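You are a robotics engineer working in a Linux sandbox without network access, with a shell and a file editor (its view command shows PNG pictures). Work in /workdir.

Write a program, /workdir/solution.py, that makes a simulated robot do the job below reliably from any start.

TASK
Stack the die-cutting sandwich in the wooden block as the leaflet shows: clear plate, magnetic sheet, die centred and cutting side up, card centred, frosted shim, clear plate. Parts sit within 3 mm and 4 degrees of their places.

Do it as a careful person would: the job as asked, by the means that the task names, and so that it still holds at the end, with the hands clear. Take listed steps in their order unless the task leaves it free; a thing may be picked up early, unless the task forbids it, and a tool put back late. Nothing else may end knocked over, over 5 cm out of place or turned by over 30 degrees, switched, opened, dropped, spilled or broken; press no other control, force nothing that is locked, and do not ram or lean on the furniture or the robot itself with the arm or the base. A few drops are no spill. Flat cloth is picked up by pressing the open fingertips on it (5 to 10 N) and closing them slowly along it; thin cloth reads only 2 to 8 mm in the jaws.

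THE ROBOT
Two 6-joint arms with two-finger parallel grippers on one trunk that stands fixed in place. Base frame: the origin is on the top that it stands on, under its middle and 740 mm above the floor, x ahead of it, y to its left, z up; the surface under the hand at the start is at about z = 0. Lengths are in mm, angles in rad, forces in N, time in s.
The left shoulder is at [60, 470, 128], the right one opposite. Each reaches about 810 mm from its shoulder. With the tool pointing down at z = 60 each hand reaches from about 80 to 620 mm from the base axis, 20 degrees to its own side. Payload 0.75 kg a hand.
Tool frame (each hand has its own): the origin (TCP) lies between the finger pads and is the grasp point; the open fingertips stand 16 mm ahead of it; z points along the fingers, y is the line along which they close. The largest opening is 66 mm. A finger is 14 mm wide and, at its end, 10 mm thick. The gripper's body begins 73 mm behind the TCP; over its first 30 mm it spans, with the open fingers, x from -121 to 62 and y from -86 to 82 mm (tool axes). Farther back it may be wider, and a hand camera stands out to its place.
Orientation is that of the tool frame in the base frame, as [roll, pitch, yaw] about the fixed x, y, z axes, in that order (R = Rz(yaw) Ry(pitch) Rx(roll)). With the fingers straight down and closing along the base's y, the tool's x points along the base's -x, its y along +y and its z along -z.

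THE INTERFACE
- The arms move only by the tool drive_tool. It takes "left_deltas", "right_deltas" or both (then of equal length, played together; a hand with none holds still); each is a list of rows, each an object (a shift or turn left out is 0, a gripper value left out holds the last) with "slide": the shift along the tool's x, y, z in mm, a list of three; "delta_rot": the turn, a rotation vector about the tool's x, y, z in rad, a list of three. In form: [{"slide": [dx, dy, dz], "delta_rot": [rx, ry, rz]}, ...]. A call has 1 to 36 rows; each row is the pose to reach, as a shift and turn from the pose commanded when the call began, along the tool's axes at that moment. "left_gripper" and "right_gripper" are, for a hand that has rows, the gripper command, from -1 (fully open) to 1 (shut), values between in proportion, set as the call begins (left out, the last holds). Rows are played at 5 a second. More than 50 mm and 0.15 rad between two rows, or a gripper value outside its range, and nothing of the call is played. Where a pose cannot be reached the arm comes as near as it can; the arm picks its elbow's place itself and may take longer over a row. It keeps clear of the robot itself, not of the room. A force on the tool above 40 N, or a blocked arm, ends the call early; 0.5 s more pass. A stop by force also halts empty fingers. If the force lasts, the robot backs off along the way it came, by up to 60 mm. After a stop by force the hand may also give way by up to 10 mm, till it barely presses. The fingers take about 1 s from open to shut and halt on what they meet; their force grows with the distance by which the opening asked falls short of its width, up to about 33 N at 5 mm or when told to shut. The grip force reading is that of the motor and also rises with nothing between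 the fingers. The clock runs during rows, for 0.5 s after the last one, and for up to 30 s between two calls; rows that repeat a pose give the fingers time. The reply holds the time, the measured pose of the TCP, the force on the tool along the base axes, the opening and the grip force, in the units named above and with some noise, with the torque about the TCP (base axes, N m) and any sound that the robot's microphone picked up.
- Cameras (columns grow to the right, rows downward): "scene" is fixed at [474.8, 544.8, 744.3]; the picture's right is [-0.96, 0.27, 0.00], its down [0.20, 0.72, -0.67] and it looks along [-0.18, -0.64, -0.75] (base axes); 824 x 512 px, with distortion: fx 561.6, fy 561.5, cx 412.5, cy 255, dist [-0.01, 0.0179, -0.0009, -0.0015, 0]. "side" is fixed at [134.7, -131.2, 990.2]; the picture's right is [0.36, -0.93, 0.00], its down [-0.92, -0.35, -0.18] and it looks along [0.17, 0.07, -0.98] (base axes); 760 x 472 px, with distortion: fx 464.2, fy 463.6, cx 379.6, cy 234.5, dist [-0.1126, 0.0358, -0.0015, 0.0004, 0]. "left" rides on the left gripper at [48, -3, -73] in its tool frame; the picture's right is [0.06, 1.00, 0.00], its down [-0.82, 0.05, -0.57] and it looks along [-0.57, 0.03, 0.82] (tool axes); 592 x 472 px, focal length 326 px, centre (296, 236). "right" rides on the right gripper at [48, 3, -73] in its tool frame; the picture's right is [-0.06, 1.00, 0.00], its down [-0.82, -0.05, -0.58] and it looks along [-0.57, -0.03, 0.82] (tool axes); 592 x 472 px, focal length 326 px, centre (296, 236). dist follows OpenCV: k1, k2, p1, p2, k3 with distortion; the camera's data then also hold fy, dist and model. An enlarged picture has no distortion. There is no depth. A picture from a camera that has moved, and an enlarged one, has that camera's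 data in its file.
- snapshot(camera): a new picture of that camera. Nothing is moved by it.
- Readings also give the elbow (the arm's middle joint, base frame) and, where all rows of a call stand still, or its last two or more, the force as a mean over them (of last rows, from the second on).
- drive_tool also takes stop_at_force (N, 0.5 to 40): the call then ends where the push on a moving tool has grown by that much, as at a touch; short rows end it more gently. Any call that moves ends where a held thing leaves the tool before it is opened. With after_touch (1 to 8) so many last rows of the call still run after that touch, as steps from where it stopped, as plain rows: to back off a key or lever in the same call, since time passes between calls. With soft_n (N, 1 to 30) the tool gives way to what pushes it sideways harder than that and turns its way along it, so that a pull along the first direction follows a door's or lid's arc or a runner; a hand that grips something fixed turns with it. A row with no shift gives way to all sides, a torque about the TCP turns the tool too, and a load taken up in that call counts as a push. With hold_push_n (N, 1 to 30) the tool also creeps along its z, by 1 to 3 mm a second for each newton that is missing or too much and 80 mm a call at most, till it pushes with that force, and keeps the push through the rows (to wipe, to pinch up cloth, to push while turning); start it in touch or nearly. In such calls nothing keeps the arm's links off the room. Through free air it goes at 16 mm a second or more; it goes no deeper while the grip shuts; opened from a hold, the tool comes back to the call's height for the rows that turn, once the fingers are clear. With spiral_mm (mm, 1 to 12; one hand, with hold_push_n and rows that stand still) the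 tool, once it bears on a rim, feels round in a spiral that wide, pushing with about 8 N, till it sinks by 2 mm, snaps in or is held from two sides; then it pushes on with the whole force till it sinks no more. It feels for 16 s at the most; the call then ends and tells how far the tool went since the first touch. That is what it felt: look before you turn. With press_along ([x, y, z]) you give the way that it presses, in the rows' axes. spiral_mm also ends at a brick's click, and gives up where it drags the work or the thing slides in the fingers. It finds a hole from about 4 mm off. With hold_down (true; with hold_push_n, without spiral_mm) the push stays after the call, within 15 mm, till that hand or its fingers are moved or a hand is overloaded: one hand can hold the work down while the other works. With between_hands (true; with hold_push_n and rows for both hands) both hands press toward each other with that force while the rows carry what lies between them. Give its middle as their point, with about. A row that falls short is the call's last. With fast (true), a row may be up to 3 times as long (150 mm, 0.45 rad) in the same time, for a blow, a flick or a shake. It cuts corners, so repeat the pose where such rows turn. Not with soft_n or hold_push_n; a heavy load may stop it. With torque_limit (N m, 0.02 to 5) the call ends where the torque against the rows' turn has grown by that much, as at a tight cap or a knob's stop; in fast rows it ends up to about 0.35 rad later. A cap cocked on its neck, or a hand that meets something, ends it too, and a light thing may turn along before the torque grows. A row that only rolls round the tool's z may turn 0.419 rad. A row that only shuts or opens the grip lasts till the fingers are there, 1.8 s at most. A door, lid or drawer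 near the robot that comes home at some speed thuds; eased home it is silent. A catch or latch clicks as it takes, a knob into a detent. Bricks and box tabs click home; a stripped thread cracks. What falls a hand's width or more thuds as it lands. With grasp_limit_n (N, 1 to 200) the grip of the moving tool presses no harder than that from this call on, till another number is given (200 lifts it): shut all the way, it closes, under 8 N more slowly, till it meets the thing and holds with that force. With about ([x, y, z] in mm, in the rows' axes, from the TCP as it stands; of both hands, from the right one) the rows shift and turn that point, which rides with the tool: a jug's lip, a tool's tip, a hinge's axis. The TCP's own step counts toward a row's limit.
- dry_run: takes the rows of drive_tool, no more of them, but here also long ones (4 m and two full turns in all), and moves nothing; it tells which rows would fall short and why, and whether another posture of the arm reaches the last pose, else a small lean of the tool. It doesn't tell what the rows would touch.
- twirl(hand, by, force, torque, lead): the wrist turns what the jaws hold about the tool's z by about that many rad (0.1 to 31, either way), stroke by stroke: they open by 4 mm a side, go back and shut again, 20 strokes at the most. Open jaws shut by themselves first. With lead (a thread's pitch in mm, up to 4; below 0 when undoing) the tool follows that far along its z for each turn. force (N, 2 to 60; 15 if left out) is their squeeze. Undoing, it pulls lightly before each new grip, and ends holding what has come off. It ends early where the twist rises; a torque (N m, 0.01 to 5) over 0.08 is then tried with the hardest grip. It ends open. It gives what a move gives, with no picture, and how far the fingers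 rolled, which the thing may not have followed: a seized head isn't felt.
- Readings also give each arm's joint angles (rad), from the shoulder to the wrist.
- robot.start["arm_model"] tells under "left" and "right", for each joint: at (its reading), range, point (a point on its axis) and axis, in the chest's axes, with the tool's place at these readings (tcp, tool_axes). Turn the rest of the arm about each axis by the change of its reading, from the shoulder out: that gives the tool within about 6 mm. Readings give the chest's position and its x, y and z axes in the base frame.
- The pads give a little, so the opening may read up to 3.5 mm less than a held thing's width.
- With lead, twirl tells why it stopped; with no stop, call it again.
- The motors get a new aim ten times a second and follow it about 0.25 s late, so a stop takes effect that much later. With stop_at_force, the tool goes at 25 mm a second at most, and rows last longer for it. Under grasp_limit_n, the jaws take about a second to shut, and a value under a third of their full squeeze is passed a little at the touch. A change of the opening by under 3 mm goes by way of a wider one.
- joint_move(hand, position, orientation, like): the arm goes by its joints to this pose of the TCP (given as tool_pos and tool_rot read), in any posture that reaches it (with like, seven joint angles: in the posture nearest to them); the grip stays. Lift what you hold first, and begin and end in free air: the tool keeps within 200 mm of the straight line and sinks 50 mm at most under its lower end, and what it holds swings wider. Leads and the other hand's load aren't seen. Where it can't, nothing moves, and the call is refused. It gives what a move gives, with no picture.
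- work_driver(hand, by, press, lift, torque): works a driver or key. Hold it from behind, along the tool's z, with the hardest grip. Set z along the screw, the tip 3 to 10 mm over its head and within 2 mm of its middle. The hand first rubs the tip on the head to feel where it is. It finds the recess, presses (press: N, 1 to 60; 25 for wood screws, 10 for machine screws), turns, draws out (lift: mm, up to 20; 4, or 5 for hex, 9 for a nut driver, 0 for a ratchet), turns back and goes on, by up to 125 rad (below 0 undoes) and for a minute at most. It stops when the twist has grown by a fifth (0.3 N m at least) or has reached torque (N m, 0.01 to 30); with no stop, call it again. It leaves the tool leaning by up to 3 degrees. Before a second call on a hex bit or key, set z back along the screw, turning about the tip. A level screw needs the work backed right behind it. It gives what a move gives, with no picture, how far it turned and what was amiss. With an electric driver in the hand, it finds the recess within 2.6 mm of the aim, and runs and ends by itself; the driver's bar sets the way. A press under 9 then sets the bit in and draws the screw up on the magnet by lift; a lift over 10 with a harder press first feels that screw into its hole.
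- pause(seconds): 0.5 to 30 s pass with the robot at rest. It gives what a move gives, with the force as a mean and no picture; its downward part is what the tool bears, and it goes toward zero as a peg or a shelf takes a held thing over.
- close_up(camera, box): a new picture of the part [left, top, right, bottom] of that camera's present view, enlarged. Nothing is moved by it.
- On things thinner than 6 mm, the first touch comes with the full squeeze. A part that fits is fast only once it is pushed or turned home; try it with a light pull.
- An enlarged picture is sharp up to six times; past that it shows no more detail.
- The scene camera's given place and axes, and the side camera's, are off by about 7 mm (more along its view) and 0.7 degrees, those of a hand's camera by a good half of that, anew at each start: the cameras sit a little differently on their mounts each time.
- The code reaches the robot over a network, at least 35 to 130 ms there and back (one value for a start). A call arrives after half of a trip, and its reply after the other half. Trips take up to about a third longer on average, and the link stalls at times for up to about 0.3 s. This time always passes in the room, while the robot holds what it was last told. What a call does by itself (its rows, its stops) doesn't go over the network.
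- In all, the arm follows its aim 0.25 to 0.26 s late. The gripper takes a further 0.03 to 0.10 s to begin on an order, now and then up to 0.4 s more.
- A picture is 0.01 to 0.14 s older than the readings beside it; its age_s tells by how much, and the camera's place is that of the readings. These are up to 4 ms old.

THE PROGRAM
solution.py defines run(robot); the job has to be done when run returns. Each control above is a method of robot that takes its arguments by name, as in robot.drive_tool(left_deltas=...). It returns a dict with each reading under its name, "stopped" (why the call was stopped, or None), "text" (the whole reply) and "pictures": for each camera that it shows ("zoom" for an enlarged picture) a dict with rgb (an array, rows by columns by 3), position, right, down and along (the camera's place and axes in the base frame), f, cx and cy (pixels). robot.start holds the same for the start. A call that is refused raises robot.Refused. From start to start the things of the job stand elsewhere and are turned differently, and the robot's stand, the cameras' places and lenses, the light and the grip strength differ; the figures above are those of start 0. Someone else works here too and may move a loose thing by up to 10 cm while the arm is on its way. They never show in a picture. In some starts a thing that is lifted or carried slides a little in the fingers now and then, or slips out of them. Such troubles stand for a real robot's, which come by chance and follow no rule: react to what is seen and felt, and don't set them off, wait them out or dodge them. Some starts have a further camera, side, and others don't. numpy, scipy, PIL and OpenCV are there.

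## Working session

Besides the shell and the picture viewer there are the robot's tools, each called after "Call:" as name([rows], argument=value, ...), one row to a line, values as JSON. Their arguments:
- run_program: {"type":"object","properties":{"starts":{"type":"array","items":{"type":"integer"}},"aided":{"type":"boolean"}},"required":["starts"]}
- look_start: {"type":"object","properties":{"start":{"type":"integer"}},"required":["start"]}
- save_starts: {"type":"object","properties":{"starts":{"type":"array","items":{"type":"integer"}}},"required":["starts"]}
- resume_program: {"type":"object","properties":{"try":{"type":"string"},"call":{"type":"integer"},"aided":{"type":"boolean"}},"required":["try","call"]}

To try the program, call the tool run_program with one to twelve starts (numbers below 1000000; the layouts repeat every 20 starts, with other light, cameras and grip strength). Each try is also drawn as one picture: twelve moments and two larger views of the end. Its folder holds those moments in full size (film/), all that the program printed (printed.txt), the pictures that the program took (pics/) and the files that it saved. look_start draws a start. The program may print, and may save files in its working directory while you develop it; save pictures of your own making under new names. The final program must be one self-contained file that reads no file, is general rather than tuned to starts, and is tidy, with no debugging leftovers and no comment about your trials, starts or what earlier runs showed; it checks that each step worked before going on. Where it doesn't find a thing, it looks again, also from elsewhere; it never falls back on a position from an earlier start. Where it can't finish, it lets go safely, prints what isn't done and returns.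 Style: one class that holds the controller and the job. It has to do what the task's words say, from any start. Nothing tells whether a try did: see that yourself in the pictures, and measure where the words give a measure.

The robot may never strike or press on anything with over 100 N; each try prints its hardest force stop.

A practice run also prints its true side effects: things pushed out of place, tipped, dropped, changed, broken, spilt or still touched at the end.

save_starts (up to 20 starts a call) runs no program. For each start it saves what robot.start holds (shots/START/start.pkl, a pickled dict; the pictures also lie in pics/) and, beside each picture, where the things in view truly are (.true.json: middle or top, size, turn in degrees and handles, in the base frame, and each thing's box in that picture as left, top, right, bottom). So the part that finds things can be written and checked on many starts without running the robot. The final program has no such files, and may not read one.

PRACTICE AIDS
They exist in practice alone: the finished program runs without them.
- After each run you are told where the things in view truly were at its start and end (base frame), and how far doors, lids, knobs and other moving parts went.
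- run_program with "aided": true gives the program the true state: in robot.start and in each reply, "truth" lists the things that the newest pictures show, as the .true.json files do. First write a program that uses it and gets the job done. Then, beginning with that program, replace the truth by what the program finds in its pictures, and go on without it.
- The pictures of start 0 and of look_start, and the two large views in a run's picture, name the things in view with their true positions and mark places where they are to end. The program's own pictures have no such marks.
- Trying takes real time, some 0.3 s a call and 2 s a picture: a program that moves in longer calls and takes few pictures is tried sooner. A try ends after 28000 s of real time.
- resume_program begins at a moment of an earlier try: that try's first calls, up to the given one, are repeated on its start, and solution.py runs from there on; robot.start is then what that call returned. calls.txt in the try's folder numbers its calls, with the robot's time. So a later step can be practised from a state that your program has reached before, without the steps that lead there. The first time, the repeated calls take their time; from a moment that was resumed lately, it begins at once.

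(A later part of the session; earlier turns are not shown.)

View /workdir/tmp/j1.png

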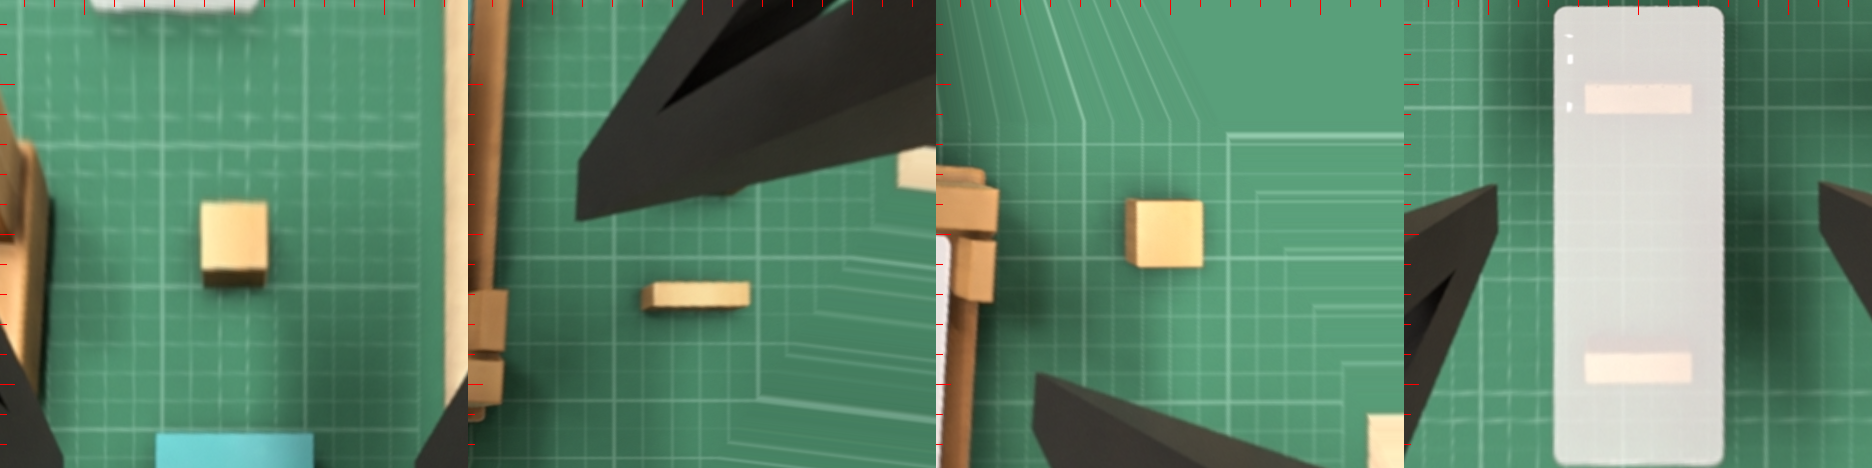

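```bash
cd /workdir; ls; cat geo.py; cat vis.py
```

```text
an1.py
an10.py
an11.py
an12.py
an13.py
an14.py
an15.py
an16.py
an17.py
an18.py
an19.py
an2.py
an20.py
an3.py
an4.py
an5.py
an6.py
an7.py
an8.py
an9.py
build.sh
core.py
dev.py
e1.py
e2.py
e3.py
exp2.py
exp3.py
exp4.py
exp_common.py
geo.py
grid.py
harness.py
job.py
job_v1.py
lib.py
mont.py
pics
resume.sh
runs
shots
solution.py
start0
stop_die.py
t1.py
t10.py
t11.py
t12.py
t13.py
t14.py
t2.py
t3.py
t4.py
t5.py
t6.py
t7.py
t8.py
t9.py
tmp
tr.sh
vis.py
import itertools

import cv2
import numpy as np
from scipy.spatial.transform import Rotation

HANDS = ("left", "right")
JOINTS = [0, 1, 3, 4, 5, 6]
DOWN = np.diag([-1.0, 1.0, -1.0])
TIP_IN_TOOL = (3.0, 0.0, 16.0)
FULL_GAP = 66.0
FINGER_OUTLINE = np.array([[10.9, 15.0, -30], [4.9, 1.9, 0], [4.9, -0.15, 0], [-4.9, -0.15, 0], [-23.1, 5.0, -50]])


def turn(w):
    return Rotation.from_rotvec(w).as_matrix()


def frame(R=np.eye(3), p=(0, 0, 0)):
    T = np.eye(4)
    T[:3, :3], T[:3, 3] = R, p
    return T


def shift(x=0.0, y=0.0, z=0.0):
    return frame(p=(x, y, z))


def level(x, y, z, yaw):
    return frame(turn([0, 0, yaw]), (x, y, z))


def inverse(T):
    return frame(T[:3, :3].T, -T[:3, :3].T @ T[:3, 3])


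def carry(T, points):
    return np.asarray(points) @ T[:3, :3].T + T[:3, 3]


def yaw_of(T):
    return np.arctan2(T[1, 0], T[0, 0])


def wrap(angle, period=2 * np.pi):
    return (angle + period / 2) % period - period / 2


def unit(v):
    return v / np.maximum(np.linalg.norm(v, axis=-1, keepdims=True), 1e-9)


def twist(A, B):
    """Shift and turn, along the common axes, that lead from pose A to pose B."""
    return np.r_[B[:3, 3] - A[:3, 3], Rotation.from_matrix(B[:3, :3] @ A[:3, :3].T).as_rotvec()]


def nudged(T, step):
    return frame(turn(step[3:]) @ T[:3, :3], T[:3, 3] + step[:3])


def camera_frame(pic):
    u, _, vt = np.linalg.svd(np.c_[pic["right"], pic["down"], pic["along"]])
    return frame(u @ vt, pic["position"])


def pixels(pic, points):
    """Picture places of points given in the camera's frame."""
    return points[..., :2] / np.maximum(points[..., 2:], 1.0) * pic["f"] + (pic["cx"], pic["cy"])


def sample(image, uv):
    uv = (uv - 0.5).astype(np.float32)
    return cv2.remap(image, uv[..., 0], uv[..., 1], cv2.INTER_LINEAR, borderMode=cv2.BORDER_REPLICATE)


def mat_mask(rgb):
    r, g, b = cv2.split(cv2.GaussianBlur(rgb.astype(np.float32), (0, 0), 1.0) + 4)
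    return (g > 1.12 * r) & (g > 1.08 * b) & (g > 25) & (g - b > 0.3 * (g - r))


def grid_marks(pic, sigma=1.3):
    """Points on the mat's printed lines: their rays, the normals of their lines' planes of sight, their contrast."""
    mat = cv2.morphologyEx(mat_mask(pic["rgb"]).astype(np.uint8), cv2.MORPH_CLOSE, np.ones((3, 3)))
    mat = cv2.erode(mat, np.ones((7, 7)), borderValue=0) > 0
    grey = np.log(pic["rgb"].astype(np.float32) @ np.float32([0.4, 0.4, 0.2]) + 10)
    x = np.arange(-6.0, 7.0)
    g0 = np.exp(-x * x / 2 / sigma ** 2)
    g0 /= g0.sum()
    g1, g2 = x * g0 / sigma ** 2, (x * x - x * x @ g0) * g0 / sigma ** 4
    gx, gy, xx, yy, xy = (cv2.sepFilter2D(grey, -1, a, b) for a, b in ((g1, g0), (g0, g1), (g2, g0), (g0, g2), (g1, g1)))
    spread = np.hypot((xx - yy) / 2, xy)
    across, along = spread - (xx + yy) / 2, -spread - (xx + yy) / 2
    weight = np.maximum(across, 0) ** 2
    angle = 0.5 * np.arctan2(*(cv2.GaussianBlur(weight * m, (0, 0), 1.5) for m in (-2 * xy, yy - xx)))
    nx, ny = np.cos(angle), np.sin(angle)
    crest = (gx * nx + gy * ny) / np.maximum(across, 1e-6)
    on = mat & (across > 0.003) & (np.abs(along) < 0.4 * across) & (np.abs(crest) < 0.6)
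    v, u = np.nonzero(on)
    nx, ny, crest = nx[on], ny[on], crest[on]
    rays = np.c_[(u + 0.5 + crest * nx - pic["cx"]) / pic["f"], (v + 0.5 + crest * ny - pic["cy"]) / pic["f"], np.ones(len(u))]
    return rays, unit(np.cross(rays, np.c_[-ny, nx, np.zeros(len(u))])), across[on]


def camera_on_grid(pic, guess):
    """The camera's pose over the mat's 10 mm grid (every fifth line bold) that is nearest to the guess, or None."""
    rays, planes, contrast = grid_marks(pic)
    if len(rays) < 400:
        return None
    trust = np.minimum(contrast / np.percentile(contrast, 80), 1.0)
    R = guess[:3, :3]
    for scale in (0.15, 0.1, 0.06, 0.04, 0.03, 0.03, 0.02, 0.02):
        normals = planes @ R.T
        axis = np.argmax(np.abs(normals[:, :2]), axis=1)
        runs = np.eye(3)[1 - axis]
        miss, J = (normals * runs).sum(1), np.cross(normals, runs)
        w = trust / (1 + (miss / scale) ** 2) ** 2
        R = turn(-np.linalg.solve(J.T @ (J * w[:, None]) + 1e-3 * np.eye(3), J.T @ (w * miss))) @ R
    keep = (np.abs(miss) < 0.1) & (unit(rays @ R.T)[:, 2] < -0.3)
    rays, axis, trust, contrast = rays[keep], axis[keep], trust[keep], contrast[keep]
    if np.bincount(axis, minlength=2).min() < 80:
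        return None
    each = np.arange(len(axis))
    d = unit(rays @ R.T)
    slope, w = -d[each, axis] / d[:, 2], trust * d[:, 2] ** 4
    heights = guess[2, 3] + np.arange(-22, 22, 0.25)
    waves = np.array([np.exp(0.2j * np.pi * np.outer(heights, slope[axis == i])) @ w[axis == i] for i in (0, 1)])
    best = np.argmax(np.abs(waves).sum(0))
    p = np.r_[-np.angle(waves[:, best]) * 5 / np.pi, heights[best]]
    for scale in (4, 3, 2, 1.5, 1, 1, 0.7, 0.7):
        d = rays @ R.T
        reach = -p[2] / d[:, 2]
        place = p[axis] + d[each, axis] * reach
        pull = np.eye(3)[axis] - np.outer(d[each, axis] / d[:, 2], (0, 0, 1))
        mm_per_px = np.linalg.norm((pull @ R)[:, :2], axis=1) * reach / pic["f"]
        miss = wrap(place, 10) / mm_per_px
        J = np.c_[pull, np.cross(d * reach[:, None], pull)] / mm_per_px[:, None]
        w = trust / (1 + (miss / scale) ** 2) ** 2
        step = -np.linalg.solve(J.T @ (J * w[:, None]) + np.diag([1e-3] * 3 + [10.0] * 3), J.T @ (w * miss))
        p, R = p + step[:3], turn(step[3:]) @ R
    fits = np.abs(miss) < 0.8
    if fits.mean() < 0.6:
        return None
    line, ink = np.round(place / 10).astype(int), np.log(contrast * mm_per_px)
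    for i in (0, 1):
        own = fits & (axis == i)
        ids, counts = np.unique(line[own], return_counts=True)
        ids, counts = ids[counts >= 8], counts[counts >= 8]
        if len(ids) < 4:
            return None
        bold = np.array([np.median(ink[own & (line == k)]) for k in ids])
        bold -= [np.median(bold[np.abs(ids - k) <= 3]) for k in ids]
        votes = np.bincount(ids % 5, bold * np.sqrt(5 * counts / counts.sum()), minlength=5)
        clear = votes.max() - np.sort(votes)[-2] > 0.5
        p[i] = guess[i, 3] + wrap(p[i] - 10 * np.argmax(votes) - guess[i, 3], 50 if clear else 10)
    return frame(R, p)


def grid_yaw(pic, guess):
    """The turn, within 45 degrees, of the mat's lines about the vertical of the guess's frame, or None."""
    _, planes, contrast = grid_marks(pic)
    if len(planes) < 400:
        return None
    n = planes @ guess[:3, :3].T
    return np.angle(np.minimum(contrast, np.percentile(contrast, 80)) @ (n[:, 0] + 1j * n[:, 1]) ** 4) / 4


def finger_edges(gap):
    """Points on both fingers' outlines in the tip frame, with the outline's direction there."""
    points, runs = [], []
    for side in (-1, 1):
        corners = (FINGER_OUTLINE + (0, gap / 2, 0)) * (1, side, 1)
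        for i, count in ((0, 16), (2, 8), (3, 16)):
            points.append(corners[i] + np.outer(np.linspace(0.12, 0.88, count), corners[i + 1] - corners[i]))
            runs.append(np.tile(-side * unit(corners[i + 1] - corners[i]), (count, 1)))
    return np.vstack(points), np.vstack(runs)


def camera_on_hand(pic, nominal, gap):
    """The camera's pose in the tip frame, from where it sees the fingers, or None."""
    points, runs = finger_edges(gap)
    green = pic["rgb"][..., 1].astype(np.float32)

    def outline(step):
        T = inverse(nudged(nominal, step))
        uv = pixels(pic, carry(T, points))
        t = unit(pixels(pic, carry(T, points + 0.1 * runs)) - uv)
        return uv, np.c_[t[:, 1], -t[:, 0]]

    def slopes(step):
        return np.array([outline(step + 1e-4 * e)[0] - outline(step)[0] for e in np.eye(6)]) / 1e-4

    step = np.zeros(6)
    uv, normal = outline(step)
    tries = np.mgrid[-11:12, -11:12, -11:12].reshape(3, -1).T * 1.2
    moved = uv + np.einsum("ki,inj->knj", tries, slopes(step)[:3])
    soft = cv2.GaussianBlur(np.log(green + 10), (0, 0), 2)
    score = np.clip(sample(soft, moved + 4 * normal) - sample(soft, moved - 4 * normal), -0.5, 0.6).mean(1)
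    step[:3] = tries[np.argmax(score - 2e-4 * (tries ** 2).sum(1))]
    sharp = cv2.GaussianBlur(green, (0, 0), 0.7)
    prior = np.diag(np.array([4, 4, 4, 0.005, 0.005, 0.005]) ** -2.0)
    for span in (12, 6, 3, 2, 2):
        uv, normal = outline(step)
        offsets = np.arange(-span - 1, span + 1.01, 0.125)
        profile = sample(sharp, uv[:, None] + normal[:, None] * offsets[:, None])
        rise = profile[:, 16:] - profile[:, :-16]
        miss = offsets[8:-8][rise.argmax(1)]
        J = (slopes(step) * normal).sum(2).T
        change = np.zeros(6)
        for _ in range(4):
            w = (rise.max(1) > 8) / (1 + ((miss - J @ change) / (0.4 * span)) ** 2) / 0.16
            change = np.linalg.solve(J.T @ (J * w[:, None]) + prior, J.T @ (w * miss) - prior @ step)
        step += change
    fits = (rise.max(1) > 8) & (np.abs(miss) < 0.8)
    return nudged(nominal, step) if fits.mean() > 0.8 else None


SIZE = {"plate": (152, 56, 3), "magnet": (152, 56, 1), "die": (42, 42, 2), "card": (76, 52, 1), "shim": (152, 56, 1),
        "block": (190, 84, 43)}
BLOCK_BOXES = [((-95, -42, 0), (95, 42, 16)), ((-76, -21, 16), (76, 21, 26)),
               ((76.8, -37.8, 16), (90.8, 37.8, 43)), ((61, 28.8, 16), (76.8, 37.8, 43))]
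BLOCK_EDGES = [((63, 37.8, 43), (89, 37.8, 43)), ((90.8, 1, 43), (90.8, 36, 43)), ((63, 31.8, 43), (78, 31.8, 43)),
               ((79.8, 1, 43), (79.8, 30, 43)), ((61, 33, 43), (61, 37, 43)), ((2, 41.65, 15.65), (90, 41.65, 15.65)),
               ((94.65, 1, 15.65), (94.65, 38, 15.65)), ((61, 37.8, 20), (61, 37.8, 41)), ((90.8, 37.8, 20), (90.8, 37.8, 41))]
MIRRORS = np.array([(1, 1, 1), (-1, 1, 1), (1, -1, 1), (-1, -1, 1)])


def boxes(kind, pose, margin=0.0):
    """The solid parts of a thing, each as the pose of its middle and its half size."""
    if kind == "block":
        corners = {tuple(np.sort(np.array(box) * m, axis=0).ravel()) for box in BLOCK_BOXES for m in MIRRORS}
        corners = [np.reshape(c, (2, 3)) for c in corners]
    else:
        corners = [np.array([(-0.5, -0.5, 0), (0.5, 0.5, 1)]) * SIZE[kind]]
    return [(pose @ shift(*c.mean(0)), (c[1] - c[0]) / 2 + margin) for c in corners]


def outline(kind, eye):
    """Points on the edges of a thing as seen from eye (its own frame), with the edges' directions."""
    length, width, height = SIZE[kind]
    if kind == "die":
        a = np.linspace(0, 2 * np.pi, 100, endpoint=False)
        return np.c_[20.7 * np.cos(a), 20.7 * np.sin(a), np.full(100, 1.0)], np.c_[-np.sin(a), np.cos(a), 0 * a]
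    u, v = length / 2, width / 2
    lines = [((1, v, height), (u - 6, v, height), 3.0), ((u, v - 6, height), (u, 0.75, height), 1.5)]
    if kind == "block":
        lines = [(a, b, 4.0 if b[0] - a[0] > 50 else 2.0) for a, b in BLOCK_EDGES]
    points, runs = [], []
    for (a, b, pitch), m in itertools.product(lines, MIRRORS):
        way = np.subtract(b, a)
        points.append(np.linspace(a, b, int(np.linalg.norm(way) / pitch) + 1) * m)
        runs.append(np.tile(-unit(way) * m * m.prod(), (len(points[-1]), 1)))
    points, runs = np.vstack(points), np.vstack(runs)
    if kind != "block":
        points[(np.cross(runs, (0, 0, 1)) * (eye - points)).sum(1) > 0, 2] = 0
    return points, runs


def in_sight(pic, points, solids=()):
    """Which points lie in the picture, hidden neither by the solids nor by the fingers."""
    seen = carry(inverse(pic["pose"]), points)
    uv = pixels(pic, seen)
    clear = (seen[:, 2] > 20) & (uv > 3).all(1) & (uv < np.subtract(pic["rgb"].shape[1::-1], 3)).all(1)
    for pose, half in solids:
        eye, ends = carry(inverse(pose), pic["pose"][:3, 3]), carry(inverse(pose), points)
        way = ends - eye + 1e-9
        a, b = (-half - eye) / way, (half - eye) / way
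        clear &= np.minimum(a, b).max(1) >= np.minimum(np.maximum(a, b).min(1), 1)
    for side in (-1, 1) if "mount" in pic else ():
        rim = carry(inverse(pic["mount"]), (FINGER_OUTLINE + (0, pic["gap"] / 2, 0)) * (1, side, 1))
        walls = side * unit(np.cross(rim[[0, 2, 3]], rim[[1, 3, 4]]))
        clear &= (unit(seen) @ walls.T).max(1) > 0.015
    return clear


def tones(pic):
    """Lightness, redness and blueness of each pixel, as logarithms relative to the mat's colour."""
    if "tones" not in pic:
        whole = pic.get("whole", pic["rgb"])
        mat = mat_mask(whole)
        usual = np.median(whole[mat], axis=0) if mat.sum() > 500 else np.array([60, 125, 85])
        r, g, b = cv2.split(np.log((cv2.GaussianBlur(pic["rgb"].astype(np.float32), (0, 0), 0.8) + 3) / np.float32(usual + 3)))
        pic["tones"] = cv2.merge([g, r - g, b - g])
    return pic["tones"]


def likeness(kind, tone):
    """How much, from 0 to 1, these tones look like a thing of this kind."""
    light, red, blue = np.moveaxis(tone, -1, 0)

    def ramp(value, none, full):
        return np.clip((value - none) / (full - none), 0, 1)

    if kind == "block":
        return ramp(red - blue, 0.25, 0.8) * ramp(red, 0.2, 0.45)
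    if kind == "card":
        return ramp(blue - 0.5 * red, 0.08, 0.2) * ramp(red, 0.45, 0.25) * ramp(light, -0.7, -0.3)
    if kind == "magnet":
        return ramp(red, 0.15, 0.4) * ramp(light, -0.2, -0.55) * ramp(blue, -0.05, 0.1)
    if kind == "plate":
        return ramp(red + blue, -0.1, 0.4)
    return ramp(red, 0.15, 0.35) * ramp(blue, -0.02, 0.1) * ramp(light, *((-0.3, 0.1) if kind == "shim" else (-0.8, -0.4)))


def edge_strength(pic, kind, uv, normal, offsets):
    """How much of an edge of this kind of thing lies at each offset (pixels, outward) from each place."""
    def across(image, gap):
        places = [uv[:, None] + normal[:, None] * (offsets + side * gap)[:, None] for side in (-1, 1)]
        along = np.c_[-normal[:, 1], normal[:, 0]][:, None]
        return [sum(sample(image, p + k * along) for k in (-1.5, 0, 1.5)) / 3 for p in places]

    if "soft" not in pic:
        pic["soft"] = cv2.GaussianBlur(pic["rgb"].astype(np.float32), (0, 0), 0.8)
    if kind == "plate":
        sharp, *wide = (np.subtract(*across(tones(pic), gap))[..., 2] for gap in (1.5, 3.0, 4.5, 6.0))
        return np.maximum(sharp, 0) * np.clip(0.1 + np.mean(wide, axis=0) / 0.06, 0.1, 1) / 0.04
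    inner, outer = across(tones(pic), 2.5)
    belongs = 1.0 if kind == "block" else 0.15 + 0.85 * likeness(kind, inner)
    inner, outer = across(pic["soft"], 1.0)
    return belongs * np.linalg.norm(inner - outer, axis=-1) / 22


def fit(pics, kind, pose, reach, solids=(), seek=True):
    """The pose, within reach (shift and turn along the thing's own axes), at which its edges meet the pictures' best,
    and the share of the edges in sight that do so."""
    reach = np.array(reach, float)
    free = np.nonzero(reach)[0]
    rng = np.random.default_rng(0)

    def placed(step):
        return pose @ nudged(np.eye(4), step)

    def observe(step, span, pitch):
        rows, T = [], placed(step)
        for pic in pics:
            view = inverse(pic["pose"]) @ T
            points, runs = outline(kind, inverse(view)[:3, 3])
            keep = in_sight(pic, carry(T, points), list(solids) + (boxes(kind, T, -0.3) if kind == "block" else []))
            points, runs = points[keep], runs[keep]
            uv = pixels(pic, carry(view, points))
            t = unit(pixels(pic, carry(view, points + 0.1 * runs)) - uv)
            normal = np.c_[-t[:, 1], t[:, 0]]
            J = np.array([((pixels(pic, carry(inverse(pic["pose"]) @ placed(step + 1e-4 * e), points)) - uv) * normal).sum(1) / 1e-4
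                          for e in np.eye(6)[free]]).T
            if kind == "plate":
                rim = np.abs(((pixels(pic, carry(view, points + (0, 0, 3))) - uv) * normal).sum(1, keepdims=True))
                uv = uv + normal * np.clip(1.1 - 0.2 * rim, 0, 1)  # a narrow rim blurs outward
            if keep.any():
                rows.append((edge_strength(pic, kind, uv, normal, np.arange(-span, span + 0.01, pitch)), J, np.rint(runs[:, 0])))
        return [np.concatenate(column) for column in zip(*rows)] if sum(len(row[1]) for row in rows) >= 20 else None

    step = np.zeros(6)
    for share in (1.0, 0.25) if seek else ():
        seen = observe(step, 90, 1.0)
        if seen is None:
            return pose, 0.0
        strength, J, _ = seen
        strength = np.tanh(strength / 1.5)
        tries = rng.uniform(-1, 1, (12000, len(free))) * reach[free] * share
        for blur, scatter in ((2.0, 0.1), (1.2, 0.04), (0.6, 0.015), (0.3, 0.0)):
            table = cv2.GaussianBlur(strength, (0, 1), blur)
            at = np.clip(np.rint(tries @ J.T).astype(int) + 90, 0, 180)
            score = table[np.arange(len(J)), at].mean(1) - 0.02 * (((tries + step[free]) / reach[free]) ** 2).mean(1)
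            best = tries[np.argsort(-score)[:150]]
            tries = np.vstack([best, np.repeat(best, 20, 0) + rng.normal(0, scatter, (3000, len(free))) * reach[free] * share])
        step[free] += best[0]
    rough = 3.0 if kind == "die" else 1.0
    prior = np.diag(reach[free] ** -2.0)
    for span in np.array((3.0, 2.5, 2.0, 2.0)) * rough:
        seen = observe(step, span, 0.125)
        if seen is None:
            return pose, 0.0
        strength, J, side = seen
        miss, peak = strength.argmax(1) * 0.125 - span, np.tanh(strength.max(1) / 1.5)
        peak[np.abs(miss) > span - 0.1] = 0
        change = np.zeros(len(free))
        for _ in range(5):
            w = peak ** 2 / (1 + ((miss - J @ change) / (0.3 * span)) ** 2) ** 2
            change = np.linalg.solve(J.T @ (J * w[:, None]) + prior, J.T @ (w * miss) - prior @ step[free])
        step[free] += change
    met = (peak > 0.3) & (np.abs(miss - J @ change) < (1.6 if kind == "plate" else 1.2 * rough))
    groups = (side == 0, side != 0) if kind == "block" else (side == 0, side > 0, side < 0)
    return placed(step), min(met[group].sum() / max(group.sum(), 10) for group in groups)


def flattened(pic, middle, radius, z, solids=(), pitch=2.0):
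    """The picture's tones laid on a level square, which of them are in sight, and their places."""
    axis = np.arange(-radius, radius + 0.1, pitch)
    places = np.dstack([*np.meshgrid(middle[0] + axis, middle[1] + axis), np.full((len(axis),) * 2, z)])
    seen = in_sight(pic, places.reshape(-1, 3), solids).reshape(places.shape[:2])
    return sample(tones(pic), pixels(pic, carry(inverse(pic["pose"]), places))), seen, places


def mat_pose(pic, middle):
    """The middle and turn of the mat, or None."""
    tone, seen, places = flattened(pic, middle, 560, 0.0)
    green = seen & (np.abs(tone[..., 1]) < 0.25) & (np.abs(tone[..., 2]) < 0.18) & (np.abs(tone[..., 0]) < 0.9)
    count, labels, stats, _ = cv2.connectedComponentsWithStats(cv2.morphologyEx(green.astype(np.uint8), cv2.MORPH_OPEN, np.ones((3, 3))))
    if count < 2 or stats[1:, -1].max() < 10000:
        return None
    centre, _, angle = cv2.minAreaRect(places[labels == 1 + np.argmax(stats[1:, -1]), :2].astype(np.float32))
    return level(*centre, 0, wrap(np.radians(angle), np.pi / 2))


def grid_repeat(pic, scene):
    """The shift, by whole bold squares of the grid, that makes a hand's picture agree best with the scene's."""
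    def layout(picture, middle):
        tone, seen, _ = flattened(picture, middle, 240, 4.0, pitch=4.0)
        return cv2.GaussianBlur(np.clip(tone[..., 1], 0, 0.4), (0, 0), 1.5), seen

    middle = carry(pic["pose"], (0, 0, 200))
    own, seen = layout(pic, middle)
    steps = [np.array((x, y, 0)) for x in (-50, 0, 50) for y in (-50, 0, 50)]
    return min(steps, key=lambda step: np.abs(own - layout(scene, middle + step)[0])[seen].mean())


def search(pic, kind, middle, radius, z, solids=()):
    """The likeliest level poses of a thing within radius of a place, each with its score."""
    height = SIZE[kind][2]
    tone, seen, places = flattened(pic, middle, radius + SIZE[kind][0] / 2 + 10, z + height / 2, solids)
    like = likeness(kind, tone)
    if kind == "plate":
        seen &= cv2.erode(((np.abs(tone[..., 1]) < 0.42) & (np.abs(tone[..., 2]) < 0.22)).astype(np.uint8), np.ones((3, 3))) > 0
        like = 3 * (like - 0.2)
    like, seen = (like * seen).astype(np.float32), seen.astype(np.float32)
    sight = np.r_[middle[:2], z] - pic["pose"][:3, 3]
    cube = np.array(list(itertools.product((-1, 1), repeat=3)))
    yaws, scores = np.arange(0, np.pi, np.pi / 30)[:1 if kind == "die" else None], []
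    half_span = int(0.3 * SIZE[kind][0] + (26 if kind == "block" else 10))
    for yaw in yaws:
        shape = np.zeros((2 * half_span + 1,) * 2, np.uint8)
        for pose, half in boxes(kind, level(0, 0, -height / 2, yaw)):
            corners = carry(pose, outline(kind, sight)[0] - (0, 0, 1) if kind == "die" else cube * half)
            corners = (corners - np.outer(corners[:, 2] / sight[2], sight))[:, :2] / 2 + half_span
            cv2.fillConvexPoly(shape, cv2.convexHull(np.int32(corners * 16)), 1, shift=4)
        ring = np.float32(cv2.dilate(shape, np.ones((9, 9))) - shape)
        inside = np.float32(shape - cv2.erode(shape, np.ones((9, 9))) if kind in ("block", "plate") else shape)
        within, around, known = (cv2.filter2D(image, -1, k / k.sum(), borderType=cv2.BORDER_CONSTANT)
                                 for image, k in ((like, inside), (like, ring), (seen, ring)))
        scores.append(within - np.maximum(around, 0) / np.maximum(known, 0.5))
    best, turned = np.max(scores, 0), yaws[np.argmax(scores, 0)]
    best[np.linalg.norm(places[..., :2] - middle[:2], axis=-1) > radius] = -1
    found = []
    for _ in range(4):
        at = np.unravel_index(np.argmax(best), best.shape)
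        found.append((best[at], level(*places[at][:2], z, turned[at])))
        best[np.linalg.norm(places - places[at], axis=-1) < 50] = -1
    return found


def die_turned(pic, pose):
    """The die's pose, turned by at most 30 degrees so that an arm of the snowflake lies along its y."""
    a = np.linspace(0, 2 * np.pi, 180, endpoint=False)
    rings = np.array([np.c_[r * np.cos(a), r * np.sin(a), np.full(180, 1.0)] for r in np.arange(4.5, 8.6, 0.5)])
    tone = sample(tones(pic), pixels(pic, carry(inverse(pic["pose"]) @ pose, rings)))
    face = np.median(tone.reshape(-1, 3), axis=0)
    holes = np.minimum(np.linalg.norm((tone - face) * (0.5, 1, 1), axis=-1), 0.5).mean(0)
    return pose @ level(0, 0, 0, np.angle(-holes @ np.exp(6j * a)) / 6)
```

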